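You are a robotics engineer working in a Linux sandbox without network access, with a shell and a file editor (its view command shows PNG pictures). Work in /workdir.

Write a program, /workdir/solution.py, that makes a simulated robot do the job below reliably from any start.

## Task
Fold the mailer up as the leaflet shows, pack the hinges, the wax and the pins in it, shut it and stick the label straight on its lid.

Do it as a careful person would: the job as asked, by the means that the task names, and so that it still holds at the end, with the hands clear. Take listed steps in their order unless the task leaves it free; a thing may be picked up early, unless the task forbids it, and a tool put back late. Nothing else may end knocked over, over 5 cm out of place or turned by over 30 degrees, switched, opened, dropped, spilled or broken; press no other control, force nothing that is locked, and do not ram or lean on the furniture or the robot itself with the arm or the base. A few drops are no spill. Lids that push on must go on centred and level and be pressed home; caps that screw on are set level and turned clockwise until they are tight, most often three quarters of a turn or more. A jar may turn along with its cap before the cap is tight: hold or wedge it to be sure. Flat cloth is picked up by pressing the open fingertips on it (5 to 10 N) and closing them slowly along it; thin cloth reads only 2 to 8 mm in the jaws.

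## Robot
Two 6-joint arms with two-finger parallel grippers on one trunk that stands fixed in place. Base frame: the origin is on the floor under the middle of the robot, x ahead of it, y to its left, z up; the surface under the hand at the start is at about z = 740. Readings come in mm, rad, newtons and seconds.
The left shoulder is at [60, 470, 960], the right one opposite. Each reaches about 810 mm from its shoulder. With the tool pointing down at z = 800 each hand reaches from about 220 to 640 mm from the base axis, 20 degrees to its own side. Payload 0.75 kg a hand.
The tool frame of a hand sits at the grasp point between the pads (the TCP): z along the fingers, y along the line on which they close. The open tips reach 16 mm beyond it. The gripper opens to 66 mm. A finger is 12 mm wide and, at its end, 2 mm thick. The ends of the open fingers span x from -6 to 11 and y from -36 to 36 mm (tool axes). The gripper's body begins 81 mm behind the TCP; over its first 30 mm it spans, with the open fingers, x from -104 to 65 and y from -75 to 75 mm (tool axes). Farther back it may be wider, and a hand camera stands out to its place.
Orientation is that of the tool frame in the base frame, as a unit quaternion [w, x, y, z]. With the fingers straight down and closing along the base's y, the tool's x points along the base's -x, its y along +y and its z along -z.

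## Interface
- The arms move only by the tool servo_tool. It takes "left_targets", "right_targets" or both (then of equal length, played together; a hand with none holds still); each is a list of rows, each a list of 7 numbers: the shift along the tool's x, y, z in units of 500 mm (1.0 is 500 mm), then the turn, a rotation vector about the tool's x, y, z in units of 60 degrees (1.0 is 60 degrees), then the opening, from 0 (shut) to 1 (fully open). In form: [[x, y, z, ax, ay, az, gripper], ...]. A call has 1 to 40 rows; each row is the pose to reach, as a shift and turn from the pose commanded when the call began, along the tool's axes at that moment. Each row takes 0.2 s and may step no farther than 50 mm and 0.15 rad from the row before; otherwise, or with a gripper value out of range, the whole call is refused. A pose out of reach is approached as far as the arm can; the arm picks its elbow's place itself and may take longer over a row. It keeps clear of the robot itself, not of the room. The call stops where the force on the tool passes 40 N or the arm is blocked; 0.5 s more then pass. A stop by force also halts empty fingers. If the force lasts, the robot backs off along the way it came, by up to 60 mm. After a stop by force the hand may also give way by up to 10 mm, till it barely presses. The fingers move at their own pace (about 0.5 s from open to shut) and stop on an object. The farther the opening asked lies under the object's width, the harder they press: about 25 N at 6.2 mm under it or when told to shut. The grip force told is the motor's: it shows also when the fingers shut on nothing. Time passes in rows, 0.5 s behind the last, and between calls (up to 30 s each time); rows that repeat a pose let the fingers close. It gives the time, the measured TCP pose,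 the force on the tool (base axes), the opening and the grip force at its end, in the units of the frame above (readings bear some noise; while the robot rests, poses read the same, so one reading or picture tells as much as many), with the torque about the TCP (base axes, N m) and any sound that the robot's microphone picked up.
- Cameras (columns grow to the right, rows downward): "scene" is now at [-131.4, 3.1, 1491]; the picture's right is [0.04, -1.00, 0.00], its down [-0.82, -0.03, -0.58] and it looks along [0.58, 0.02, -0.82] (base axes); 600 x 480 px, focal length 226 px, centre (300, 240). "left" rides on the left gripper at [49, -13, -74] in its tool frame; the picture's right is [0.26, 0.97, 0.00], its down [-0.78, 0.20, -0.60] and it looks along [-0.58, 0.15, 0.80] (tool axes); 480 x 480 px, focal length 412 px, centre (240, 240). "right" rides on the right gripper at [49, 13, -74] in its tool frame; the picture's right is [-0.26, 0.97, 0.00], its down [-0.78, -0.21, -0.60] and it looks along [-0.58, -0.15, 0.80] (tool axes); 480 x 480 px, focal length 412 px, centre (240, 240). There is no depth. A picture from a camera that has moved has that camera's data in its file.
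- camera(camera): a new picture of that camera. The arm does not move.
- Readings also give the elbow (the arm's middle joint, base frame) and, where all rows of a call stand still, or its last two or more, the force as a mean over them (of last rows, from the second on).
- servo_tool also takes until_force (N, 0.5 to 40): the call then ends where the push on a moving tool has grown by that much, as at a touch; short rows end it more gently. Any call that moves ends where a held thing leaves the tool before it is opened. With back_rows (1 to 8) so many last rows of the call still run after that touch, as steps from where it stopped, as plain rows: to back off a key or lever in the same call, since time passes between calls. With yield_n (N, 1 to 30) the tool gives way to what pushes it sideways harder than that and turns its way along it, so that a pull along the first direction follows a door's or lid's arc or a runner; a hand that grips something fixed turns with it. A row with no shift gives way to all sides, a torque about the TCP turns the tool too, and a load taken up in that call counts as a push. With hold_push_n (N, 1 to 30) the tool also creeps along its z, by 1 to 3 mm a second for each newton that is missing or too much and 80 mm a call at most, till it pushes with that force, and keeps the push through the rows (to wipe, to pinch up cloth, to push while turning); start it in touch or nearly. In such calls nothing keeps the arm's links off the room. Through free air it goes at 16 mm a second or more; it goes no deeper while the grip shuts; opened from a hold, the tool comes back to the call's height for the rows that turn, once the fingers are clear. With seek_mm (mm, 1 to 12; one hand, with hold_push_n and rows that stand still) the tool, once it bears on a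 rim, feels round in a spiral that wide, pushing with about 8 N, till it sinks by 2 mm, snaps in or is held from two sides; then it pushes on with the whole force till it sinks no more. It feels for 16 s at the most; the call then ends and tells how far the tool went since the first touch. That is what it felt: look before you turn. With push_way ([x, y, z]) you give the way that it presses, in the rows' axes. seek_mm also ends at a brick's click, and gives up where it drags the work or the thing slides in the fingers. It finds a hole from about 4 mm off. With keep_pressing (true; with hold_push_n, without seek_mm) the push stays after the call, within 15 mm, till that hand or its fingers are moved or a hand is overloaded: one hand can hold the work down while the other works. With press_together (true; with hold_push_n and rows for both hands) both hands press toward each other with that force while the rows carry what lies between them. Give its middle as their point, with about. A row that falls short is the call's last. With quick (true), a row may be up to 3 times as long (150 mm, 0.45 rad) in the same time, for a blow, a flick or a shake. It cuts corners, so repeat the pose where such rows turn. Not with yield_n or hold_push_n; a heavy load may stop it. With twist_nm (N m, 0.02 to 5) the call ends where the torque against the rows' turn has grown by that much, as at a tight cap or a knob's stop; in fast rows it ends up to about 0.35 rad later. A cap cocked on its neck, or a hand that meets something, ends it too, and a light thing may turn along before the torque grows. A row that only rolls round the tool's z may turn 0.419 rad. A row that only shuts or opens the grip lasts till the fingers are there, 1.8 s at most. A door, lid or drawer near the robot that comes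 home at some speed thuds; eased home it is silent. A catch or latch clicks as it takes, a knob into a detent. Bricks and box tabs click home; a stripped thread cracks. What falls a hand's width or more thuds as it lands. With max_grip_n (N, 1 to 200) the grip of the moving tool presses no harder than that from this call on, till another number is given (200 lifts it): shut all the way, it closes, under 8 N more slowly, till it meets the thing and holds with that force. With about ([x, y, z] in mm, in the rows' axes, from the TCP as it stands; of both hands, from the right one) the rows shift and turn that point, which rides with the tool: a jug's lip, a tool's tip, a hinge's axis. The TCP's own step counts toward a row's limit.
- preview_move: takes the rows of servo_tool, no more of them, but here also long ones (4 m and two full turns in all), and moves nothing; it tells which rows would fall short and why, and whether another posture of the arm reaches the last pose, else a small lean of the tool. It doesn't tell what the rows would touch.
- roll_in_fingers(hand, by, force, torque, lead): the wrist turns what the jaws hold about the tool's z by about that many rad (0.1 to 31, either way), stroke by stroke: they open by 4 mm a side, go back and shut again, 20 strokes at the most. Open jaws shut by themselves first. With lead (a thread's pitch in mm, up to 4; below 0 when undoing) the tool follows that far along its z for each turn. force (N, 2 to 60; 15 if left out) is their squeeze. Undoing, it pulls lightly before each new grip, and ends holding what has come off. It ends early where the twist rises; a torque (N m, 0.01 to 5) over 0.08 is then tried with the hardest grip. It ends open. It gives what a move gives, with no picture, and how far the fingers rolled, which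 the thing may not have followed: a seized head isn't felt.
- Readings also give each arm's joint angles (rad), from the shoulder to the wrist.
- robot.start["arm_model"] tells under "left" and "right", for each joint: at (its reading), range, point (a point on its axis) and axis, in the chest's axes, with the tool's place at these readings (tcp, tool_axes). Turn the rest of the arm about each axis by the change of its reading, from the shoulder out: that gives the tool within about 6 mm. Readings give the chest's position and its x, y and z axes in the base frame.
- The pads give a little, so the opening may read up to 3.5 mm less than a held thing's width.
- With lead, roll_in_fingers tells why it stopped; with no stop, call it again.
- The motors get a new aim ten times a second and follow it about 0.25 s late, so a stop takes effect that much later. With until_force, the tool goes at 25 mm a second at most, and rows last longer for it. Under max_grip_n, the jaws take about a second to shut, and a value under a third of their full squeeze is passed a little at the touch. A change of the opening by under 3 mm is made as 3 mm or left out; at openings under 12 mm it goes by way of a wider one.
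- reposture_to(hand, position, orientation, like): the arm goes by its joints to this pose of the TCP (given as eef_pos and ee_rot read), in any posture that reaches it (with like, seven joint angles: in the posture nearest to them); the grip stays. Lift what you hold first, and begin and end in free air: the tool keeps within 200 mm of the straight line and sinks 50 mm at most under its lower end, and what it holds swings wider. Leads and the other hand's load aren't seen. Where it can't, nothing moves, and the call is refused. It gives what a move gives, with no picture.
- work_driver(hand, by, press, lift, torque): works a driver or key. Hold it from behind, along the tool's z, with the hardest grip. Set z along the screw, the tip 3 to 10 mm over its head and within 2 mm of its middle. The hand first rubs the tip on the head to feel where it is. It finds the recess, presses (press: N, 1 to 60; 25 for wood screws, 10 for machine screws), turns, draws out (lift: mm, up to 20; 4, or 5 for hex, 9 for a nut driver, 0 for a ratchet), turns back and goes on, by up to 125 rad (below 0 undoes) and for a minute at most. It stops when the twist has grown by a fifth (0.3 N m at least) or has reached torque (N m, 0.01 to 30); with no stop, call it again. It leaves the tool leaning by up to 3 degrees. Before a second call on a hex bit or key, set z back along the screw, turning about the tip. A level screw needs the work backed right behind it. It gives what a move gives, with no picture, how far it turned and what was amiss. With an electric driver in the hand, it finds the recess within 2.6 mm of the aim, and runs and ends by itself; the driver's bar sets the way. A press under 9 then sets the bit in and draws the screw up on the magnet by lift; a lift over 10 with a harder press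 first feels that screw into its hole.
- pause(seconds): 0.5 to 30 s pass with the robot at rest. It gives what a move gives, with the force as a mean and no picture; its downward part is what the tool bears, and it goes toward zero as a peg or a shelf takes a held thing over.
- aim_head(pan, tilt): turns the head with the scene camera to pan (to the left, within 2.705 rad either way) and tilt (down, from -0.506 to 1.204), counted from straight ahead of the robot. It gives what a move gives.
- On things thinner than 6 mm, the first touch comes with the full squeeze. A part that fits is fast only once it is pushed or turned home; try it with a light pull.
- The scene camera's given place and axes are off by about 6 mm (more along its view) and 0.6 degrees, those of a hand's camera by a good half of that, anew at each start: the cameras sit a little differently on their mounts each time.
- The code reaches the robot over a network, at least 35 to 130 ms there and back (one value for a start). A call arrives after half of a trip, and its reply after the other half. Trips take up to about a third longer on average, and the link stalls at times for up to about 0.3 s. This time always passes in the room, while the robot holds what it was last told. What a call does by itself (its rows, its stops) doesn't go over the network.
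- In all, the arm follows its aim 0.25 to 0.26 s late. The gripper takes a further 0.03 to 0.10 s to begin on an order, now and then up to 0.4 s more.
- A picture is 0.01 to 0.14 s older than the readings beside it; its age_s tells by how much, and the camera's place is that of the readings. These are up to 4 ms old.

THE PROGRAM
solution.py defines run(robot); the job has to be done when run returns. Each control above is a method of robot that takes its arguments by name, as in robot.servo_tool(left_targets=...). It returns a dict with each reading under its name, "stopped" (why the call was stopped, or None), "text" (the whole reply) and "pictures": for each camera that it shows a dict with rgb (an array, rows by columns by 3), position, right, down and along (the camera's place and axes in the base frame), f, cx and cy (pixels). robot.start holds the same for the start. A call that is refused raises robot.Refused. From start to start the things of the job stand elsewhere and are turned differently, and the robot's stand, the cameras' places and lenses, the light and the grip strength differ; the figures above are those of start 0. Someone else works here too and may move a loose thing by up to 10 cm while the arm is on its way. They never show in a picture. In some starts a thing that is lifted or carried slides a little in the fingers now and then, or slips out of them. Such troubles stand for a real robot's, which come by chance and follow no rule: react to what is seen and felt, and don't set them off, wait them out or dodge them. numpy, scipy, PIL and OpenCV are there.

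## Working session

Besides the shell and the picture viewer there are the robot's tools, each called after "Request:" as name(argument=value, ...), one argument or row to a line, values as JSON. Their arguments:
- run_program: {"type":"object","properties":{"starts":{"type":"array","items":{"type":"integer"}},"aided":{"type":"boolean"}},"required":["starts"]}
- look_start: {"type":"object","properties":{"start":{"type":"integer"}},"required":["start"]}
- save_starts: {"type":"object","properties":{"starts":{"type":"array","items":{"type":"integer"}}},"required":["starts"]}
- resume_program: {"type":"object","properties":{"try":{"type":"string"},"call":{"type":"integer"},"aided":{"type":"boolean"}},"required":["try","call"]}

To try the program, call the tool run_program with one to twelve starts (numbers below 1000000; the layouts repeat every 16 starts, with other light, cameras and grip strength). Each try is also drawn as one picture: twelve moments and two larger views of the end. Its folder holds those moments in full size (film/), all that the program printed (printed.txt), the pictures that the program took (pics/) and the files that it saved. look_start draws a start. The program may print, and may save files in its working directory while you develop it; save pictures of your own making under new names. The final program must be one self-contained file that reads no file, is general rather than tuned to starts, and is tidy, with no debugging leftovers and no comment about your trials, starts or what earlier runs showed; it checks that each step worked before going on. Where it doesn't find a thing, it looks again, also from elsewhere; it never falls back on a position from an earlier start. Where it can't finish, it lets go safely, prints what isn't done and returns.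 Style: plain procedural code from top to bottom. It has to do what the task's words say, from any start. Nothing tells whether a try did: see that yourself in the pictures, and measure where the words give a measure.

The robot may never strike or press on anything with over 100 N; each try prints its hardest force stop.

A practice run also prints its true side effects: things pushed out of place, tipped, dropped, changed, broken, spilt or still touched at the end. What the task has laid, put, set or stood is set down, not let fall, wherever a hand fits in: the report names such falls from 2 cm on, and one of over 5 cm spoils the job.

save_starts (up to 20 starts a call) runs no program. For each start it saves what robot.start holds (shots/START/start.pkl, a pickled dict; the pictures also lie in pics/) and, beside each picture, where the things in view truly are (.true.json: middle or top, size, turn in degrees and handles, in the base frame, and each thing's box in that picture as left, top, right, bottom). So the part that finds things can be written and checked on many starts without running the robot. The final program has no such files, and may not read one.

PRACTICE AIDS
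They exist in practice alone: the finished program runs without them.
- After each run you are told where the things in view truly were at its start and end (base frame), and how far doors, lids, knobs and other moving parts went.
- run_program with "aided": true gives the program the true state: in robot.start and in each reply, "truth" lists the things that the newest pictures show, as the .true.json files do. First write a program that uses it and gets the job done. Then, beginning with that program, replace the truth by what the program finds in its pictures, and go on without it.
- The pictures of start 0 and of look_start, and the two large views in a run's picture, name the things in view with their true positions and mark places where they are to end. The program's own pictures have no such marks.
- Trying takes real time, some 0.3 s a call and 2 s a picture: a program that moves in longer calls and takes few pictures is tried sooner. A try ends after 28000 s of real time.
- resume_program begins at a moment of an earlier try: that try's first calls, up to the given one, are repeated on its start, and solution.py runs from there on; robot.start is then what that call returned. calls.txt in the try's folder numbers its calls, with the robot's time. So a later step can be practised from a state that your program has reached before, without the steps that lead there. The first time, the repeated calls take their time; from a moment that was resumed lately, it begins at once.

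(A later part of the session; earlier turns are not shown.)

Request:
run_program(
  starts=[32,33,34,35,36,37,38,39,40,41,42,43],
  aided=true,
)

```text
start 32: the program ran to its end; ended at 487 s after 190 calls; force stops 0; side effects: none; picture: runs/117_start32/film.png
truly, at the start (base frame, mm): mailer middle [345.0, 48.0, 741.0], turned -8.0 degrees; hinges middle [341.0, 455.0, 753.0], turned 104.0 degrees; mailer inside top [345.0, 52.0, 743.0], turned -8.0 degrees; wax middle [566.0, 404.0, 750.0], turned 119.0 degrees; pins middle [239.0, 336.0, 752.0], turned 27.0 degrees; label middle [502.0, -200.0, 815.0], turned -127.0 degrees; mailer front wall middle [333.0, -33.0, 741.0], turned to 0.0 degrees (shut 90.0, open 0.0); mailer left front ear middle [216.0, -14.0, 741.0], turned to -0.0 degrees (shut 90.0, open 0.0); mailer left outer wall middle [220.0, 66.0, 741.0], turned to -0.0 degrees (shut 90.0, open 0.0); mailer back wall middle [357.0, 128.0, 741.0], turned to -0.0 degrees (shut 90.0, open 0.0); mailer left back ear middle [239.0, 144.0, 741.0], turned to 0.0 degrees (shut 90.0, open 0.0); mailer right front ear middle [450.0, -49.0, 741.0], turned to -0.0 degrees (shut 90.0, open 0.0); mailer right outer wall middle [469.0, 29.0, 741.0], turned to -0.0 degrees (shut 90.0, open 0.0); mailer tuck flap middle [380.0, 283.0, 741.0], turned to -0.0 degrees (shut 90.0, open 0.0); mailer right wall top middle [500.0, 25.0, 741.0], turned to 0.0 degrees (shut 90.0, open 0.0); mailer right back ear middle [474.0, 109.0, 741.0], turned to 0.0 degrees (shut 90.0, open 0.0)
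truly, at the end (base frame, mm): mailer middle [395.0, 41.0, 742.0], turned -2.0 degrees; hinges middle [396.0, 620.0, 753.0], turned 180.0 degrees; mailer inside top [396.0, 45.0, 743.0], turned -2.0 degrees; wax middle [524.0, 626.0, 750.0], turned 180.0 degrees; pins middle [395.0, 525.0, 752.0], turned 135.0 degrees; label middle [502.0, -200.0, 815.0], turned -127.0 degrees; mailer tuck flap middle [406.0, 278.0, 742.0], turned to 0.1 degrees (shut 90.0, open 0.0); mailer left lid wing middle [296.0, 208.0, 742.0], turned to 0.0 degrees (shut 90.0, open 0.0)
truly, parts that move: mailer front wall turns from 90 (shut) to 0 (open) degrees: 0 at the start, 0 to 0 on the way, 0 at the end; mailer left front ear turns from 90 (shut) to 0 (open) degrees: -0 at the start, -0 to -0 on the way, -0 at the end; mailer left outer wall turns from 90 (shut) to 0 (open) degrees: -0 at the start, -0 to -0 on the way, 0 at the end; mailer back wall turns from 90 (shut) to 0 (open) degrees: -0 at the start, -0 to -0 on the way, -0 at the end; mailer left back ear turns from 90 (shut) to 0 (open) degrees: 0 at the start, 0 to 0 on the way, 0 at the end; mailer right front ear turns from 90 (shut) to 0 (open) degrees: -0 at the start, -0 to -0 on the way, 0 at the end; mailer right outer wall turns from 90 (shut) to 0 (open) degrees: -0 at the start, -0 to -0 on the way, -0 at the end; mailer tuck flap turns from 90 (shut) to 0 (open) degrees: -0 at the start, -0 to 0.1 on the way, 0.1 at the end
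Not done, from this step on: no hand can slide the mailer on

start 33: the program ran to its end; ended at 2527 s after 1341 calls; force stops 1, the hardest at 40 N; side effects: none; picture: runs/117_start33/film.png
truly, at the start (base frame, mm): mailer middle [317.0, 170.0, 741.0], turned -66.0 degrees; hinges middle [385.0, 534.0, 753.0], turned 21.0 degrees; mailer inside top [320.0, 172.0, 743.0], turned -66.0 degrees; wax middle [565.0, 501.0, 750.0], turned 4.0 degrees; pins middle [365.0, 408.0, 752.0], turned 164.0 degrees; label middle [471.0, -256.0, 815.0], turned -88.0 degrees; mailer right front ear middle [291.0, 29.0, 741.0], turned to -0.0 degrees (shut 90.0, open 0.0); mailer right outer wall middle [367.0, 55.0, 741.0], turned to -0.0 degrees (shut 90.0, open 0.0); mailer right wall top middle [380.0, 26.0, 741.0], turned to 0.0 degrees (shut 90.0, open 0.0); mailer right inner wall middle [392.0, -1.0, 741.0], turned to 0.0 degrees (shut 90.0, open 0.0); mailer front wall middle [242.0, 138.0, 741.0], turned to 0.0 degrees (shut 90.0, open 0.0); mailer right back ear middle [438.0, 94.0, 741.0], turned to 0.0 degrees (shut 90.0, open 0.0); mailer back wall middle [392.0, 203.0, 741.0], turned to -0.0 degrees (shut 90.0, open 0.0); mailer right lid wing middle [508.0, 137.0, 741.0], turned to 0.0 degrees (shut 90.0, open 0.0); mailer left outer wall middle [266.0, 286.0, 741.0], turned to -0.0 degrees (shut 90.0, open 0.0); mailer lid middle [465.0, 235.0, 741.0], turned to -0.0 degrees (shut 90.0, open 0.0)
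truly, at the end (base frame, mm): mailer middle [460.0, 260.0, 742.0], turned 87.0 degrees; hinges middle [383.0, 550.0, 753.0], turned 15.0 degrees; mailer inside top [456.0, 261.0, 743.0], turned 87.0 degrees; wax middle [567.0, 502.0, 750.0], turned 1.0 degrees; pins middle [348.0, 624.0, 752.0], turned -180.0 degrees; label middle [471.0, -256.0, 815.0], turned -88.0 degrees; mailer tuck flap middle [299.0, 268.0, 882.0], turned to 18.3 degrees (shut 90.0, open 0.0); mailer right lid wing middle [355.0, 372.0, 829.0], turned to 0.0 degrees (shut 90.0, open 0.0); mailer lid middle [351.0, 265.0, 828.0], turned to -34.1 degrees (shut 90.0, open 0.0); mailer right back ear middle [426.0, 358.0, 773.0], turned to 88.1 degrees (shut 90.0, open 0.0); mailer right inner wall middle [469.0, 446.0, 749.0], turned to 15.9 degrees (shut 90.0, open 0.0); mailer back wall middle [399.0, 263.0, 768.0], turned to 74.1 degrees (shut 90.0, open 0.0); mailer right wall top middle [467.0, 417.0, 742.0], turned to 0.0 degrees (shut 90.0, open 0.0); mailer right outer wall middle [466.0, 386.0, 742.0], turned to -0.0 degrees (shut 90.0, open 0.0); mailer left lid wing middle [346.0, 158.0, 829.0], turned to 0.1 degrees (shut 90.0, open 0.0); mailer right front ear middle [498.0, 355.0, 770.0], turned to 85.9 degrees (shut 90.0, open 0.0)
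truly, parts that move: mailer right front ear turns from 90 (shut) to 0 (open) degrees: -0 at the start, -18.8 to 147.2 on the way, 85.9 at the end; mailer right outer wall turns from 90 (shut) to 0 (open) degrees: -0 at the start, -0.1 to 0.3 on the way, -0 at the end; mailer right wall top turns from 90 (shut) to 0 (open) degrees: 0 at the start, -0.1 to 8.3 on the way, 0 at the end; mailer right inner wall turns from 90 (shut) to 0 (open) degrees: 0 at the start, 0 to 36.5 on the way, 15.9 at the end; mailer front wall turns from 90 (shut) to 0 (open) degrees: 0 at the start, 0 to 143 on the way, 84.2 at the end; mailer right back ear turns from 90 (shut) to 0 (open) degrees: 0 at the start, -29.3 to 154.4 on the way, 88.1 at the end; mailer back wall turns from 90 (shut) to 0 (open) degrees: -0 at the start, -0 to 147.2 on the way, 74.1 at the end; mailer right lid wing turns from 90 (shut) to 0 (open) degrees: 0 at the start, 0 to 0.1 on the way, 0 at the end
Not done, from this step on: a side wall does not lock

start 34: the program ran to its end; ended at 3338 s after 1434 calls; force stops 1, the hardest at 40 N; side effects: none; picture: runs/117_start34/film.png
truly, at the start (base frame, mm): mailer middle [393.0, 126.0, 741.0], turned -75.0 degrees; hinges middle [579.0, 581.0, 753.0], turned -132.0 degrees; mailer inside top [397.0, 127.0, 743.0], turned -75.0 degrees; wax middle [558.0, 397.0, 750.0], turned 50.0 degrees; pins middle [452.0, 448.0, 752.0], turned 141.0 degrees; label middle [493.0, -284.0, 815.0], turned -55.0 degrees; mailer right front ear middle [347.0, -9.0, 741.0], turned to -0.0 degrees (shut 90.0, open 0.0); mailer front wall middle [315.0, 105.0, 741.0], turned to 0.0 degrees (shut 90.0, open 0.0); mailer right outer wall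 middle [426.0, 4.0, 741.0], turned to -0.0 degrees (shut 90.0, open 0.0); mailer right wall top middle [434.0, -25.0, 741.0], turned to 0.0 degrees (shut 90.0, open 0.0); mailer right inner wall middle [442.0, -55.0, 741.0], turned to 0.0 degrees (shut 90.0, open 0.0); mailer left front ear middle [285.0, 220.0, 741.0], turned to -0.0 degrees (shut 90.0, open 0.0); mailer right back ear middle [501.0, 33.0, 741.0], turned to 0.0 degrees (shut 90.0, open 0.0); mailer back wall middle [472.0, 147.0, 741.0], turned to -0.0 degrees (shut 90.0, open 0.0); mailer left outer wall middle [360.0, 248.0, 741.0], turned to -0.0 degrees (shut 90.0, open 0.0); mailer left inner wall middle [344.0, 307.0, 741.0], turned to 0.0 degrees (shut 90.0, open 0.0)
truly, at the end (base frame, mm): label middle [450.0, -25.0, 796.0], turned 67.0 degrees
truly, parts that move: mailer right front ear turns from 90 (shut) to 0 (open) degrees: -0 at the start, -22.3 to 148.4 on the way, 89.5 at the end; mailer front wall turns from 90 (shut) to 0 (open) degrees: 0 at the start, 0 to 144.3 on the way, 89.1 at the end; mailer right outer wall turns from 90 (shut) to 0 (open) degrees: -0 at the start, -0.1 to 90.5 on the way, 89.5 at the end; mailer right wall top turns from 90 (shut) to 0 (open) degrees: 0 at the start, -0.1 to 98 on the way, 86.2 at the end; mailer right inner wall turns from 90 (shut) to 0 (open) degrees: 0 at the start, 0 to 107.3 on the way, 93 at the end; mailer left front ear turns from 90 (shut) to 0 (open) degrees: -0 at the start, -22.3 to 144.1 on the way, 89.5 at the end; mailer right back ear turns from 90 (shut) to 0 (open) degrees: 0 at the start, -26.9 to 148.8 on the way, 89.5 at the end; mailer back wall turns from 90 (shut) to 0 (open) degrees: -0 at the start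, -0 to 145.9 on the way, 91.3 at the end
Not done, from this step on: stopped in row 7 (left hand): the force on the tool passed its limit at 40 N (the readings are from after the stop) (hand on the other arm); the commanded pose is now the measured one

start 35: the program ran to its end; ended at 3038 s after 1354 calls; force stops 0; side effects: parcel label is still touched; parcel label does not stay where it was left; picture: runs/117_start35/film.png
truly, at the start (base frame, mm): mailer middle [448.0, 137.0, 741.0], turned 110.0 degrees; hinges middle [300.0, 553.0, 753.0], turned 128.0 degrees; mailer inside top [444.0, 136.0, 743.0], turned 110.0 degrees; wax middle [636.0, 245.0, 750.0], turned -154.0 degrees; pins middle [385.0, 406.0, 752.0], turned -34.0 degrees; label middle [379.0, -279.0, 815.0], turned -61.0 degrees; mailer left lid wing middle [332.0, -18.0, 741.0], turned to 0.0 degrees (shut 90.0, open 0.0); mailer left back ear middle [413.0, -1.0, 741.0], turned to 0.0 degrees (shut 90.0, open 0.0); mailer lid middle [296.0, 83.0, 741.0], turned to -0.0 degrees (shut 90.0, open 0.0); mailer back wall middle [371.0, 110.0, 741.0], turned to -0.0 degrees (shut 90.0, open 0.0); mailer left outer wall middle [491.0, 19.0, 741.0], turned to -0.0 degrees (shut 90.0, open 0.0); mailer tuck flap middle [224.0, 57.0, 741.0], turned to -0.0 degrees (shut 90.0, open 0.0); mailer left wall top middle [501.0, -10.0, 741.0], turned to 0.0 degrees (shut 90.0, open 0.0); mailer left inner wall middle [511.0, -39.0, 741.0], turned to 0.0 degrees (shut 90.0, open 0.0); mailer right inner wall middle [385.0, 314.0, 741.0], turned to 0.0 degrees (shut 90.0, open 0.0); mailer right wall top middle [395.0, 285.0, 741.0], turned to 0.0 degrees (shut 90.0, open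 0.0)
truly, at the end (base frame, mm): label middle [242.0, -510.0, 1018.0], turned 1.0 degrees; label feeder middle [422.0, -256.0, 777.0], turned -60.0 degrees
truly, parts that move: mailer left lid wing turns from 90 (shut) to 0 (open) degrees: 0 at the start, 0 to 158.1 on the way, 92.7 at the end; mailer left back ear turns from 90 (shut) to 0 (open) degrees: 0 at the start, -37.7 to 147.7 on the way, 89.5 at the end; mailer lid turns from 90 (shut) to 0 (open) degrees: -0 at the start, -63.5 to 90.8 on the way, 90.6 at the end; mailer back wall turns from 90 (shut) to 0 (open) degrees: -0 at the start, -0 to 149.1 on the way, 91.1 at the end; mailer left outer wall turns from 90 (shut) to 0 (open) degrees: -0 at the start, -0.1 to 90.5 on the way, 89.5 at the end; mailer tuck flap turns from 90 (shut) to 0 (open) degrees: -0 at the start, -0 to 125.8 on the way, 89 at the end; mailer left wall top turns from 90 (shut) to 0 (open) degrees: 0 at the start, -0.6 to 92.9 on the way, 85.6 at the end; mailer left inner wall turns from 90 (shut) to 0 (open) degrees: 0 at the start, 0 to 108.4 on the way, 93.7 at the end
Not done, from this step on: the label cannot be found on its feeder

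start 36: the program ran to its end; ended at 2015 s after 760 calls; force stops 0; side effects: none; picture: runs/117_start36/film.png
truly, at the start (base frame, mm): mailer middle [399.0, -9.0, 741.0], turned -4.0 degrees; hinges middle [354.0, 420.0, 753.0], turned -125.0 degrees; mailer inside top [400.0, -5.0, 743.0], turned -4.0 degrees; wax middle [537.0, 419.0, 750.0], turned 21.0 degrees; pins middle [606.0, 245.0, 752.0], turned -73.0 degrees; label middle [392.0, -232.0, 815.0], turned -113.0 degrees; mailer tuck flap middle [416.0, 228.0, 741.0], turned to -0.0 degrees (shut 90.0, open 0.0); mailer left front ear middle [276.0, -81.0, 741.0], turned to -0.0 degrees (shut 90.0, open 0.0); mailer left outer wall middle [274.0, 0.0, 741.0], turned to -0.0 degrees (shut 90.0, open 0.0); mailer left wall top middle [243.0, 2.0, 741.0], turned to 0.0 degrees (shut 90.0, open 0.0); mailer left inner wall middle [213.0, 4.0, 741.0], turned to 0.0 degrees (shut 90.0, open 0.0); mailer front wall middle [394.0, -90.0, 741.0], turned to 0.0 degrees (shut 90.0, open 0.0); mailer left back ear middle [287.0, 79.0, 741.0], turned to 0.0 degrees (shut 90.0, open 0.0); mailer lid middle [411.0, 152.0, 741.0], turned to -0.0 degrees (shut 90.0, open 0.0); mailer left lid wing middle [304.0, 160.0, 741.0], turned to 0.0 degrees (shut 90.0, open 0.0); mailer back wall middle [405.0, 73.0, 741.0], turned to -0.0 degrees (shut 90.0, open 0.0)
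truly, at the end (base frame, mm): mailer middle [398.0, 197.0, 741.0], turned 81.0 degrees; hinges middle [396.0, 621.0, 753.0], turned -180.0 degrees; mailer inside top [394.0, 198.0, 743.0], turned 81.0 degrees; wax middle [525.0, 626.0, 750.0], turned 0.0 degrees; pins middle [397.0, 526.0, 752.0], turned -179.0 degrees; label middle [392.0, -232.0, 815.0], turned -113.0 degrees; mailer right lid wing middle [329.0, 316.0, 840.0], turned to 0.0 degrees (shut 90.0, open 0.0); mailer tuck flap middle [277.0, 216.0, 905.0], turned to 19.6 degrees (shut 90.0, open 0.0); mailer lid middle [313.0, 210.0, 839.0], turned to -33.0 degrees (shut 90.0, open 0.0); mailer right back ear middle [382.0, 297.0, 769.0], turned to 87.3 degrees (shut 90.0, open 0.0); mailer right inner wall middle [427.0, 381.0, 750.0], turned to 18.2 degrees (shut 90.0, open 0.0); mailer right wall top middle [422.0, 352.0, 742.0], turned to 0.1 degrees (shut 90.0, open 0.0); mailer right outer wall middle [418.0, 322.0, 742.0], turned to 0.0 degrees (shut 90.0, open 0.0); mailer right front ear middle [444.0, 288.0, 768.0], turned to 85.3 degrees (shut 90.0, open 0.0); mailer back wall middle [344.0, 206.0, 769.0], turned to 87.8 degrees (shut 90.0, open 0.0); label feeder middle [436.0, -251.0, 777.0], turned -113.0 degrees
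truly, parts that move: mailer tuck flap turns from 90 (shut) to 0 (open) degrees: -0 at the start, -0 to 41.8 on the way, 19.6 at the end; mailer left front ear turns from 90 (shut) to 0 (open) degrees: -0 at the start, -21 to 147.3 on the way, 89.4 at the end; mailer left outer wall turns from 90 (shut) to 0 (open) degrees: -0 at the start, -0.1 to 90.6 on the way, 89.5 at the end; mailer left wall top turns from 90 (shut) to 0 (open) degrees: 0 at the start, -0.5 to 92.1 on the way, 86 at the end; mailer left inner wall turns from 90 (shut) to 0 (open) degrees: 0 at the start, 0 to 107.9 on the way, 93.2 at the end; mailer front wall turns from 90 (shut) to 0 (open) degrees: 0 at the start, 0 to 143.9 on the way, 87.9 at the end; mailer left back ear turns from 90 (shut) to 0 (open) degrees: 0 at the start, -27.9 to 144.4 on the way, 89.4 at the end; mailer lid turns from 90 (shut) to 0 (open) degrees: -0 at the start, -60.8 to 14.5 on the way, -33 at the end
Not done, from this step on: there is no free place on the table for the next step

start 37: the program ran to its end; ended at 3540 s after 1537 calls; force stops 0; side effects: none; picture: runs/117_start37/film.png
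truly, at the start (base frame, mm): mailer middle [440.0, 143.0, 741.0], turned -162.0 degrees; hinges middle [358.0, 380.0, 753.0], turned 4.0 degrees; mailer inside top [441.0, 139.0, 743.0], turned -162.0 degrees; wax middle [607.0, 484.0, 750.0], turned -135.0 degrees; pins middle [469.0, 517.0, 752.0], turned -40.0 degrees; label middle [424.0, -258.0, 815.0], turned -106.0 degrees; mailer right back ear middle [352.0, 30.0, 741.0], turned to 0.0 degrees (shut 90.0, open 0.0); mailer right inner wall middle [262.0, 84.0, 741.0], turned to -0.0 degrees (shut 90.0, open 0.0); mailer right wall top middle [291.0, 94.0, 741.0], turned to -0.0 degrees (shut 90.0, open 0.0); mailer right outer wall middle [320.0, 104.0, 741.0], turned to -0.0 degrees (shut 90.0, open 0.0); mailer right lid wing middle [389.0, -45.0, 741.0], turned to 0.0 degrees (shut 90.0, open 0.0); mailer front wall middle [414.0, 220.0, 741.0], turned to 0.0 degrees (shut 90.0, open 0.0); mailer right front ear middle [302.0, 182.0, 741.0], turned to -0.0 degrees (shut 90.0, open 0.0); mailer back wall middle [465.0, 65.0, 741.0], turned to -0.0 degrees (shut 90.0, open 0.0); mailer left front ear middle [527.0, 256.0, 741.0], turned to -0.0 degrees (shut 90.0, open 0.0); mailer lid middle [490.0, -10.0, 741.0], turned to -0.0 degrees (shut 90.0, open 0.0)
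truly, at the end (base frame, mm): label middle [419.0, 30.0, 796.0], turned 46.0 degrees; label feeder middle [470.0, -271.0, 777.0], turned -106.0 degrees
truly, parts that move: mailer right back ear turns from 90 (shut) to 0 (open) degrees: 0 at the start, -31.8 to 149.1 on the way, 89.5 at the end; mailer right inner wall turns from 90 (shut) to 0 (open) degrees: -0 at the start, -0.2 to 106.3 on the way, 92.3 at the end; mailer right wall top turns from 90 (shut) to 0 (open) degrees: -0 at the start, -0.2 to 98 on the way, 87 at the end; mailer right outer wall turns from 90 (shut) to 0 (open) degrees: -0 at the start, -0.1 to 90.5 on the way, 89.5 at the end; mailer right lid wing turns from 90 (shut) to 0 (open) degrees: 0 at the start, -0.1 to 155.5 on the way, 91 at the end; mailer front wall turns from 90 (shut) to 0 (open) degrees: 0 at the start, 0 to 146.5 on the way, 89.1 at the end; mailer right front ear turns from 90 (shut) to 0 (open) degrees: -0 at the start, -27.9 to 146.5 on the way, 89.5 at the end; mailer back wall turns from 90 (shut) to 0 (open) degrees: -0 at the start, -0 to 147.8 on the way, 91.3 at the end
Done: the mailer is folded, packed, shut and labelled.

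start 38: the program ran to its end; ended at 2298 s after 861 calls; force stops 0; side effects: none; picture: runs/117_start38/film.png
truly, at the start (base frame, mm): mailer middle [355.0, 154.0, 741.0], turned -102.0 degrees; hinges middle [371.0, 436.0, 753.0], turned -55.0 degrees; mailer inside top [359.0, 153.0, 743.0], turned -102.0 degrees; wax middle [602.0, 279.0, 750.0], turned -65.0 degrees; pins middle [589.0, 411.0, 752.0], turned -58.0 degrees; label middle [395.0, -213.0, 815.0], turned -122.0 degrees; mailer right front ear middle [252.0, 55.0, 741.0], turned to -0.0 degrees (shut 90.0, open 0.0); mailer right outer wall middle [329.0, 31.0, 741.0], turned to -0.0 degrees (shut 90.0, open 0.0); mailer right wall top middle [323.0, 1.0, 741.0], turned to 0.0 degrees (shut 90.0, open 0.0); mailer right inner wall middle [317.0, -29.0, 741.0], turned to 0.0 degrees (shut 90.0, open 0.0); mailer right back ear middle [409.0, 22.0, 741.0], turned to 0.0 degrees (shut 90.0, open 0.0); mailer front wall middle [276.0, 171.0, 741.0], turned to 0.0 degrees (shut 90.0, open 0.0); mailer back wall middle [435.0, 137.0, 741.0], turned to -0.0 degrees (shut 90.0, open 0.0); mailer right lid wing middle [492.0, 16.0, 741.0], turned to 0.0 degrees (shut 90.0, open 0.0); mailer lid middle [513.0, 121.0, 741.0], turned to -0.0 degrees (shut 90.0, open 0.0); mailer left front ear middle [301.0, 287.0, 741.0], turned to -0.0 degrees (shut 90.0, open 0.0)
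truly, at the end (base frame, mm): mailer middle [408.0, 214.0, 741.0], turned 80.0 degrees; hinges middle [404.0, 648.0, 753.0], turned 1.0 degrees; mailer inside top [404.0, 215.0, 743.0], turned 80.0 degrees; wax middle [529.0, 651.0, 750.0], turned 1.0 degrees; pins middle [283.0, 648.0, 752.0], turned -179.0 degrees; label middle [395.0, -213.0, 815.0], turned -122.0 degrees; mailer right lid wing middle [339.0, 335.0, 838.0], turned to 0.1 degrees (shut 90.0, open 0.0); mailer tuck flap middle [283.0, 236.0, 902.0], turned to 22.0 degrees (shut 90.0, open 0.0); mailer lid middle [321.0, 229.0, 838.0], turned to -35.9 degrees (shut 90.0, open 0.0); mailer right back ear middle [394.0, 314.0, 769.0], turned to 87.4 degrees (shut 90.0, open 0.0); mailer right inner wall middle [440.0, 397.0, 750.0], turned to 17.6 degrees (shut 90.0, open 0.0); mailer right wall top middle [435.0, 369.0, 742.0], turned to 0.5 degrees (shut 90.0, open 0.0); mailer right outer wall middle [430.0, 338.0, 742.0], turned to 0.0 degrees (shut 90.0, open 0.0); mailer right front ear middle [456.0, 303.0, 768.0], turned to 87.4 degrees (shut 90.0, open 0.0); mailer back wall middle [354.0, 223.0, 769.0], turned to 87.9 degrees (shut 90.0, open 0.0); label feeder middle [435.0, -239.0, 777.0], turned -122.0 degrees
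truly, parts that move: mailer right front ear turns from 90 (shut) to 0 (open) degrees: -0 at the start, -25.7 to 153 on the way, 87.4 at the end; mailer right outer wall turns from 90 (shut) to 0 (open) degrees: -0 at the start, -0.1 to 0.4 on the way, 0 at the end; mailer right wall top turns from 90 (shut) to 0 (open) degrees: 0 at the start, 0 to 8 on the way, 0.5 at the end; mailer right inner wall turns from 90 (shut) to 0 (open) degrees: 0 at the start, -0.1 to 37.7 on the way, 17.6 at the end; mailer right back ear turns from 90 (shut) to 0 (open) degrees: 0 at the start, -51.1 to 148.1 on the way, 87.4 at the end; mailer front wall turns from 90 (shut) to 0 (open) degrees: 0 at the start, 0 to 145.5 on the way, 88 at the end; mailer back wall turns from 90 (shut) to 0 (open) degrees: -0 at the start, -0 to 152.6 on the way, 87.9 at the end; mailer right lid wing turns from 90 (shut) to 0 (open) degrees: 0 at the start, 0 to 0.1 on the way, 0.1 at the end
Not done, from this step on: there is no free place on the table for the next step

start 39: the program ran to its end; ended at 3217 s after 1330 calls; force stops 0; side effects: none; picture: runs/117_start39/film.png
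truly, at the start (base frame, mm): mailer middle [365.0, 29.0, 741.0], turned -107.0 degrees; hinges middle [320.0, 397.0, 753.0], turned -41.0 degrees; mailer inside top [369.0, 28.0, 743.0], turned -107.0 degrees; wax middle [482.0, 465.0, 750.0], turned -83.0 degrees; pins middle [619.0, 186.0, 752.0], turned 80.0 degrees; label middle [417.0, -301.0, 815.0], turned -75.0 degrees; mailer right front ear middle [253.0, -61.0, 741.0], turned to -0.0 degrees (shut 90.0, open 0.0); mailer right outer wall middle [327.0, -92.0, 741.0], turned to -0.0 degrees (shut 90.0, open 0.0); mailer right wall top middle [318.0, -121.0, 741.0], turned to 0.0 degrees (shut 90.0, open 0.0); mailer front wall middle [287.0, 53.0, 741.0], turned to 0.0 degrees (shut 90.0, open 0.0); mailer right inner wall middle [309.0, -150.0, 741.0], turned to 0.0 degrees (shut 90.0, open 0.0); mailer right back ear middle [406.0, -108.0, 741.0], turned to 0.0 degrees (shut 90.0, open 0.0); mailer left inner wall middle [420.0, 207.0, 741.0], turned to 0.0 degrees (shut 90.0, open 0.0); mailer back wall middle [443.0, 4.0, 741.0], turned to -0.0 degrees (shut 90.0, open 0.0); mailer left wall top middle [411.0, 179.0, 741.0], turned to 0.0 degrees (shut 90.0, open 0.0); mailer left front ear middle [324.0, 166.0, 741.0], turned to -0.0 degrees (shut 90.0, open 0.0)
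truly, at the end (base frame, mm): label middle [351.0, 36.0, 796.0], turned -52.0 degrees; label feeder middle [464.0, -288.0, 777.0], turned -74.0 degrees
truly, parts that move: mailer right front ear turns from 90 (shut) to 0 (open) degrees: -0 at the start, -23.5 to 148.5 on the way, 89.5 at the end; mailer right outer wall turns from 90 (shut) to 0 (open) degrees: -0 at the start, -0.1 to 90.5 on the way, 89.5 at the end; mailer right wall top turns from 90 (shut) to 0 (open) degrees: 0 at the start, -0.6 to 98.6 on the way, 89.8 at the end; mailer front wall turns from 90 (shut) to 0 (open) degrees: 0 at the start, 0 to 144.8 on the way, 89.3 at the end; mailer right inner wall turns from 90 (shut) to 0 (open) degrees: 0 at the start, 0 to 109 on the way, 89.5 at the end; mailer right back ear turns from 90 (shut) to 0 (open) degrees: 0 at the start, -27 to 152 on the way, 89.5 at the end; mailer left inner wall turns from 90 (shut) to 0 (open) degrees: 0 at the start, -0.1 to 111 on the way, 92.3 at the end; mailer back wall turns from 90 (shut) to 0 (open) degrees: -0 at the start, -0 to 146 on the way, 91.2 at the end
Not done, from this step on: stopped in row 15 (right hand): the arm was blocked (hand on the other arm); the commanded pose is now the measured one

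start 40: the program ran to its end; ended at 1160 s after 447 calls; force stops 0; side effects: none; picture: runs/117_start40/film.png
truly, at the start (base frame, mm): mailer middle [457.0, 205.0, 741.0], turned -54.0 degrees; hinges middle [466.0, 449.0, 753.0], turned -93.0 degrees; mailer inside top [460.0, 207.0, 743.0], turned -54.0 degrees; wax middle [438.0, 547.0, 750.0], turned -149.0 degrees; pins middle [391.0, 452.0, 752.0], turned 157.0 degrees; label middle [513.0, -208.0, 815.0], turned -53.0 degrees; mailer front wall middle [391.0, 157.0, 741.0], turned to 0.0 degrees (shut 90.0, open 0.0); mailer right front ear middle [461.0, 62.0, 741.0], turned to -0.0 degrees (shut 90.0, open 0.0); mailer left front ear middle [323.0, 254.0, 741.0], turned to -0.0 degrees (shut 90.0, open 0.0); mailer right outer wall middle [530.0, 102.0, 741.0], turned to -0.0 degrees (shut 90.0, open 0.0); mailer left inner wall middle [348.0, 357.0, 741.0], turned to 0.0 degrees (shut 90.0, open 0.0); mailer right wall top middle [548.0, 77.0, 741.0], turned to 0.0 degrees (shut 90.0, open 0.0); mailer left back ear middle [453.0, 348.0, 741.0], turned to 0.0 degrees (shut 90.0, open 0.0); mailer left wall top middle [366.0, 332.0, 741.0], turned to 0.0 degrees (shut 90.0, open 0.0); mailer left outer wall middle [384.0, 307.0, 741.0], turned to -0.0 degrees (shut 90.0, open 0.0); mailer right inner wall middle [566.0, 52.0, 741.0], turned to 0.0 degrees (shut 90.0, open 0.0)
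truly, at the end (base frame, mm): mailer middle [413.0, 308.0, 741.0], turned -100.0 degrees; hinges middle [469.0, 718.0, 753.0], turned -180.0 degrees; mailer inside top [417.0, 307.0, 743.0], turned -100.0 degrees; wax middle [440.0, 558.0, 750.0], turned -158.0 degrees; pins middle [390.0, 643.0, 752.0], turned 180.0 degrees; label middle [513.0, -208.0, 815.0], turned -53.0 degrees; mailer left front ear middle [355.0, 439.0, 745.0], turned to 0.2 degrees (shut 90.0, open 0.0); mailer front wall middle [333.0, 322.0, 745.0], turned to 7.9 degrees (shut 90.0, open 0.0); mailer left outer wall middle [435.0, 432.0, 742.0], turned to 0.1 degrees (shut 90.0, open 0.0); mailer left wall top middle [440.0, 462.0, 742.0], turned to 0.2 degrees (shut 90.0, open 0.0); mailer left inner wall middle [446.0, 492.0, 742.0], turned to 0.0 degrees (shut 90.0, open 0.0); mailer left lid wing middle [536.0, 394.0, 832.0], turned to 0.0 degrees (shut 90.0, open 0.0); mailer left back ear middle [498.0, 412.0, 765.0], turned to -11.8 degrees (shut 90.0, open 0.0); mailer lid middle [516.0, 289.0, 832.0], turned to -29.4 degrees (shut 90.0, open 0.0); mailer tuck flap middle [562.0, 281.0, 891.0], turned to 20.6 degrees (shut 90.0, open 0.0); mailer back wall middle [473.0, 297.0, 768.0], turned to 74.7 degrees (shut 90.0, open 0.0)
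truly, parts that move: mailer front wall turns from 90 (shut) to 0 (open) degrees: 0 at the start, 0 to 7.9 on the way, 7.9 at the end; mailer right front ear turns from 90 (shut) to 0 (open) degrees: -0 at the start, -0 to 0.3 on the way, 0.3 at the end; mailer left front ear turns from 90 (shut) to 0 (open) degrees: -0 at the start, -0.1 to 0.9 on the way, 0.2 at the end; mailer right outer wall turns from 90 (shut) to 0 (open) degrees: -0 at the start, -0 to 0.3 on the way, 0 at the end; mailer left inner wall turns from 90 (shut) to 0 (open) degrees: 0 at the start, 0 to 0 on the way, 0 at the end; mailer right wall top turns from 90 (shut) to 0 (open) degrees: 0 at the start, 0 to 0 on the way, 0 at the end; mailer left back ear turns from 90 (shut) to 0 (open) degrees: 0 at the start, -26.1 to 0 on the way, -11.8 at the end; mailer left wall top turns from 90 (shut) to 0 (open) degrees: 0 at the start, 0 to 0.2 on the way, 0.2 at the end
Not done, from this step on: no hand can slide the mailer on

start 41: the program ran to its end; ended at 928 s after 368 calls; force stops 0; side effects: none; picture: runs/117_start41/film.png
truly, at the start (base frame, mm): mailer middle [417.0, 105.0, 741.0], turned 42.0 degrees; hinges middle [267.0, 508.0, 753.0], turned 62.0 degrees; mailer inside top [415.0, 108.0, 743.0], turned 42.0 degrees; wax middle [584.0, 463.0, 750.0], turned -83.0 degrees; pins middle [488.0, 398.0, 752.0], turned 18.0 degrees; label middle [400.0, -210.0, 815.0], turned -74.0 degrees; mailer right lid wing middle [387.0, 297.0, 741.0], turned to 0.0 degrees (shut 90.0, open 0.0); mailer tuck flap middle [257.0, 281.0, 741.0], turned to -0.0 degrees (shut 90.0, open 0.0); mailer left inner wall middle [279.0, -21.0, 741.0], turned to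 0.0 degrees (shut 90.0, open 0.0); mailer left wall top middle [302.0, -1.0, 741.0], turned to 0.0 degrees (shut 90.0, open 0.0); mailer left outer wall middle [324.0, 20.0, 741.0], turned to -0.0 degrees (shut 90.0, open 0.0); mailer lid middle [309.0, 224.0, 741.0], turned to -0.0 degrees (shut 90.0, open 0.0); mailer left front ear middle [384.0, -34.0, 741.0], turned to -0.0 degrees (shut 90.0, open 0.0); mailer left back ear middle [276.0, 84.0, 741.0], turned to 0.0 degrees (shut 90.0, open 0.0); mailer right back ear middle [451.0, 244.0, 741.0], turned to 0.0 degrees (shut 90.0, open 0.0); mailer left lid wing middle [229.0, 153.0, 741.0], turned to 0.0 degrees (shut 90.0, open 0.0)
truly, at the end (base frame, mm): mailer middle [366.0, 51.0, 741.0], turned -5.0 degrees; hinges middle [267.0, 508.0, 753.0], turned 62.0 degrees; mailer inside top [366.0, 55.0, 743.0], turned -5.0 degrees; wax middle [403.0, 643.0, 750.0], turned -180.0 degrees; pins middle [318.0, 722.0, 752.0], turned 0.0 degrees; label middle [400.0, -210.0, 815.0], turned -74.0 degrees; mailer tuck flap middle [378.0, 185.0, 901.0], turned to 17.9 degrees (shut 90.0, open 0.0); mailer left lid wing middle [268.0, 154.0, 838.0], turned to 0.1 degrees (shut 90.0, open 0.0); cubby divider middle [380.0, -709.0, 778.0], turned 0.0 degrees; cubby divider middle [380.0, -751.0, 778.0], turned 0.0 degrees; mailer lid middle [374.0, 144.0, 837.0], turned to -31.3 degrees (shut 90.0, open 0.0); divider block middle [380.0, -730.0, 751.0], turned -90.0 degrees
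truly, parts that move: mailer right lid wing turns from 90 (shut) to 0 (open) degrees: 0 at the start, 0 to 0.1 on the way, 0 at the end; mailer tuck flap turns from 90 (shut) to 0 (open) degrees: -0 at the start, -0 to 44 on the way, 17.9 at the end; mailer left inner wall turns from 90 (shut) to 0 (open) degrees: 0 at the start, 0 to 0 on the way, -0 at the end; mailer left wall top turns from 90 (shut) to 0 (open) degrees: 0 at the start, 0 to 0.2 on the way, 0.2 at the end; mailer left outer wall turns from 90 (shut) to 0 (open) degrees: -0 at the start, -0 to 0.1 on the way, 0.1 at the end; mailer lid turns from 90 (shut) to 0 (open) degrees: -0 at the start, -62.8 to 14.2 on the way, -31.3 at the end; mailer left front ear turns from 90 (shut) to 0 (open) degrees: -0 at the start, -0 to 0.1 on the way, 0.1 at the end; mailer left back ear turns from 90 (shut) to 0 (open) degrees: 0 at the start, -41.9 to 0 on the way, -21.4 at the end
Not done, from this step on: a flap would not lift off the table

start 42: the program ran to its end; ended at 500 s after 187 calls; force stops 0; side effects: none; picture: runs/117_start42/film.png
truly, at the start (base frame, mm): mailer middle [470.0, 170.0, 741.0], turned 58.0 degrees; hinges middle [634.0, 501.0, 753.0], turned -91.0 degrees; mailer inside top [466.0, 172.0, 743.0], turned 58.0 degrees; wax middle [370.0, 532.0, 750.0], turned 25.0 degrees; pins middle [450.0, 402.0, 752.0], turned 86.0 degrees; label middle [419.0, -238.0, 815.0], turned -55.0 degrees; cubby divider middle [480.0, -709.0, 778.0], turned 0.0 degrees; cubby divider middle [480.0, -751.0, 778.0], turned 0.0 degrees; divider block middle [480.0, -730.0, 751.0], turned -90.0 degrees; mailer right lid wing middle [388.0, 346.0, 741.0], turned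 to 0.0 degrees (shut 90.0, open 0.0); mailer right back ear middle [464.0, 313.0, 741.0], turned to 0.0 degrees (shut 90.0, open 0.0); mailer lid middle [332.0, 255.0, 741.0], turned to -0.0 degrees (shut 90.0, open 0.0); mailer tuck flap middle [268.0, 295.0, 741.0], turned to -0.0 degrees (shut 90.0, open 0.0); mailer back wall middle [400.0, 213.0, 741.0], turned to -0.0 degrees (shut 90.0, open 0.0); mailer right outer wall middle [536.0, 277.0, 741.0], turned to -0.0 degrees (shut 90.0, open 0.0); mailer right wall top middle [552.0, 303.0, 741.0], turned to 0.0 degrees (shut 90.0, open 0.0)
truly, at the end (base frame, mm): mailer middle [414.0, -20.0, 742.0], turned 36.0 degrees; hinges middle [634.0, 501.0, 753.0], turned -91.0 degrees; mailer inside top [411.0, -17.0, 743.0], turned 36.0 degrees; wax middle [370.0, 532.0, 750.0], turned 25.0 degrees; pins middle [400.0, 644.0, 752.0], turned 0.0 degrees; label middle [419.0, -238.0, 815.0], turned -55.0 degrees
truly, parts that move: mailer right lid wing turns from 90 (shut) to 0 (open) degrees: 0 at the start, 0 to 0.1 on the way, 0.1 at the end; mailer right back ear turns from 90 (shut) to 0 (open) degrees: 0 at the start, 0 to 0 on the way, 0 at the end; mailer lid turns from 90 (shut) to 0 (open) degrees: -0 at the start, -0 to -0 on the way, 0 at the end; mailer tuck flap turns from 90 (shut) to 0 (open) degrees: -0 at the start, -0 to 43.4 on the way, 22.3 at the end; mailer back wall turns from 90 (shut) to 0 (open) degrees: -0 at the start, -0 to -0 on the way, -0 at the end; mailer right outer wall turns from 90 (shut) to 0 (open) degrees: -0 at the start, -0 to -0 on the way, 0 at the end; mailer right wall top turns from 90 (shut) to 0 (open) degrees: 0 at the start, 0 to 0 on the way, 0 at the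 end; mailer left lid wing turns from 90 (shut) to 0 (open) degrees: 0 at the start, 0 to 0 on the way, 0 at the end
Not done, from this step on: no hand can slide the mailer on

start 43: the program ran to its end; ended at 873 s after 333 calls; force stops 0; side effects: none; picture: runs/117_start43/film.png
truly, at the start (base frame, mm): mailer middle [383.0, 215.0, 741.0], turned -45.0 degrees; hinges middle [301.0, 428.0, 753.0], turned 180.0 degrees; mailer inside top [386.0, 218.0, 743.0], turned -45.0 degrees; wax middle [381.0, 538.0, 750.0], turned -65.0 degrees; pins middle [626.0, 502.0, 752.0], turned -120.0 degrees; label middle [287.0, -235.0, 815.0], turned -72.0 degrees; mailer front wall middle [325.0, 158.0, 741.0], turned to 0.0 degrees (shut 90.0, open 0.0); mailer right front ear middle [410.0, 75.0, 741.0], turned to -0.0 degrees (shut 90.0, open 0.0); mailer left front ear middle [242.0, 242.0, 741.0], turned to -0.0 degrees (shut 90.0, open 0.0); mailer right outer wall middle [472.0, 126.0, 741.0], turned to -0.0 degrees (shut 90.0, open 0.0); mailer right wall top middle [493.0, 104.0, 741.0], turned to 0.0 degrees (shut 90.0, open 0.0); mailer left back ear middle [356.0, 356.0, 741.0], turned to 0.0 degrees (shut 90.0, open 0.0); mailer left lid wing middle [422.0, 405.0, 741.0], turned to 0.0 degrees (shut 90.0, open 0.0); mailer right inner wall middle [515.0, 83.0, 741.0], turned to 0.0 degrees (shut 90.0, open 0.0); mailer left wall top middle [272.0, 326.0, 741.0], turned to 0.0 degrees (shut 90.0, open 0.0); mailer left inner wall middle [251.0, 348.0, 741.0], turned to 0.0 degrees (shut 90.0, open 0.0)
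truly, at the end (base frame, mm): mailer middle [368.0, 73.0, 741.0], turned -2.0 degrees; hinges middle [398.0, 658.0, 753.0], turned -180.0 degrees; mailer inside top [368.0, 77.0, 743.0], turned -2.0 degrees; wax middle [381.0, 538.0, 750.0], turned -65.0 degrees; pins middle [626.0, 502.0, 752.0], turned -120.0 degrees; label middle [287.0, -235.0, 815.0], turned -72.0 degrees; mailer tuck flap middle [372.0, 205.0, 901.0], turned to 16.7 degrees (shut 90.0, open 0.0); mailer left lid wing middle [264.0, 168.0, 838.0], turned to 0.1 degrees (shut 90.0, open 0.0); cubby divider middle [380.0, -709.0, 778.0], turned 0.0 degrees; label feeder middle [332.0, -220.0, 777.0], turned -72.0 degrees; mailer lid middle [371.0, 165.0, 838.0], turned to -31.5 degrees (shut 90.0, open 0.0); cubby divider middle [380.0, -751.0, 778.0], turned 0.0 degrees; divider block middle [380.0, -730.0, 751.0], turned -90.0 degrees
truly, parts that move: mailer front wall turns from 90 (shut) to 0 (open) degrees: 0 at the start, -0.1 to 0.3 on the way, 0 at the end; mailer right front ear turns from 90 (shut) to 0 (open) degrees: -0 at the start, -0.1 to 0.1 on the way, 0.1 at the end; mailer left front ear turns from 90 (shut) to 0 (open) degrees: -0 at the start, -0 to 0.1 on the way, 0.1 at the end; mailer right outer wall turns from 90 (shut) to 0 (open) degrees: -0 at the start, -0 to 0.4 on the way, 0.2 at the end; mailer right wall top turns from 90 (shut) to 0 (open) degrees: 0 at the start, 0 to 0.1 on the way, 0.1 at the end; mailer left back ear turns from 90 (shut) to 0 (open) degrees: 0 at the start, -47 to 0 on the way, -24.3 at the end; mailer left lid wing turns from 90 (shut) to 0 (open) degrees: 0 at the start, 0 to 0.1 on the way, 0.1 at the end; mailer right inner wall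 turns from 90 (shut) to 0 (open) degrees: 0 at the start, 0 to 0 on the way, -0 at the end
Not done, from this step on: a flap would not lift off the table
```

```bash
cd /workdir; cat dev/sm.py | head -30; for s in 32 42; do echo == $s; grep -v "out of reach" runs/117_start$s/log.txt | grep -v "item\|grip\|shift" | cut -c1-170 | tail -14; done
```

```text
import sys, re, glob
# sm.py run-glob from to : compact log
pat = sys.argv[1]; a = sys.argv[2] if len(sys.argv) > 2 else '0'; b = sys.argv[3] if len(sys.argv) > 3 else '99999'; keep = sys.argv[4] if len(sys.argv) > 4 else ''
for r in sorted(glob.glob('/workdir/runs/' + pat)):
    out, last, on = [], {}, False
    for l in open(r + '/log.txt'):
        m = re.match(r' *(\d+) +(.*)', l)
        if not m:
            if on: out.append(l.rstrip())
            continue
        n, t = int(m[1]), re.sub(' +', ' ', m[2])
        on = on or (n >= int(a) if a.isdigit() else re.match(a, t))
        if on and (n > int(b) if b.isdigit() else re.match(b, t)): break
        w = t.split()[0]
        def delta(t):
            def f(m):
                old = last.get(m[1]); v = int(m[3])
                if m[2] == '?' or (old is not None and abs(old - v) < 4): return ''
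                if w != 'stroke': last[m[1]] = v
                return ' %s%d' % (m[1][:2] if m[1][-1] not in '+-' else m[1], v)
            return re.sub(r' ([a-z]+[-+]?)([:?])(-?\d+)', f, t)
        if w in ('seen', 'UNSEEN', 'stroke'): t = delta(t)
        if not on: continue
        if w in ('end', 'route', 'grip', 'item', 'w', 'by', 'X') and w not in keep.split(','): continue
        if w == 'seen' and 'err' not in keep: t = re.sub(r'seen . \[[^]]*\] \[[^]]*\] ', '=', t)
        if w == 'slide': t = re.sub(r'slide (.)\w+ \d+ ([lr ]+) (\S+) \[ *(\S+) +(\S+) +(\S+) *\]', lambda m: '%s%s%s>%.0f,%.0f,%.0f' % (m[1], m[2].replace(' ', ''), m[3], *map(float, m.groups()[3:])), t)
        if w == 'stroke': t = re.sub(r'stroke (\S+) (.) e (\[.*?\]) F (\[.*?\]) g \d+ \d+', r'S\2\1\3', t).replace('[ ', '[')
        t = t.replace('the force on the tool passed its limit at', '').replace('(the readings are from after the stop); the commanded pose is now the measured one', '').replace('stopped in ', '').replace('; the commanded pose is now the measured one', '')
        if w.isupper() and len(w) > 2: t = '\n%d ' % n + re.sub(r" t=\d+|['\[\]]", '', t)[:28]
        elif w == 'w' or 'nl' in keep: t = '\n%d ' % n + t
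== 32
 162  seen l [-0.2  1.2 -0.6] 3 (345 48 -8)  
 162  FOLD_BACK ['back'] t=378
 162   PINCH_UP ['tuck'] t=378
 164    route 9 [410.   30.   22.5]
 164    slide pins 33 l r 5/9 [395.  45.   0.]
 179      end [ 6.  7. -0.] [  1.  -1. -10.] [3. 0. 8.] [ 5. -5. -0.] [  4.   0. -11.] [-1.  2.  9.]
 187    seen l [ 1.8  1.5 -0.5] 3 (395 41 -2)  
 190    route 4 [410.   30.   22.5]
 190     X plan_slide no hand can slide the mailer on
 190    X pinch_up no hand can slide the mailer on
 190   X pinch_up no hand can slide the mailer on
 190   X fold_back no hand can slide the mailer on
 190  BACK_OUT t=466
 190  END t=466 (395 41 -2)  ('label', array([ 115.3, -237.1,   75. ]), -125, 0)
== 42
 112  CALIBRATE right t=291
 147  cal 0.56 [0, 0, 12, 0] [ 1.2  0.8 -0.2 -3.6 -0.4  0.5] [-1.3  1.9  1.2] [ 2.5 -0.8 -5.1]
 150  label [ 419.4 -237.4  -54.6] (array([0.4, 0.6]), np.float64(0.4)) 11
 158  seen l [-1.2  0.4 -0. ] 3 (413 -20 36)  
 158  FOLD_BACK ['back'] t=422
 158   PINCH_UP ['tuck'] t=422
 158    by left 0.44
 174    pinch w 57.4 g 8.0 [ 6. -7. 23.] z 1.1
 184   seen l [-2.6 -1.5 -0.1] 3 (414 -20 36) tuck:22 
 187   route 7 [380.  60.   0.]
 187    X plan_slide no hand can slide the mailer on
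 187   X fold_back no hand can slide the mailer on
 187  BACK_OUT t=501
 187  END t=501 (414 -20 36) tuck:22 ('label', array([-124.1, -179.3,   75. ]), -91, 0)
```

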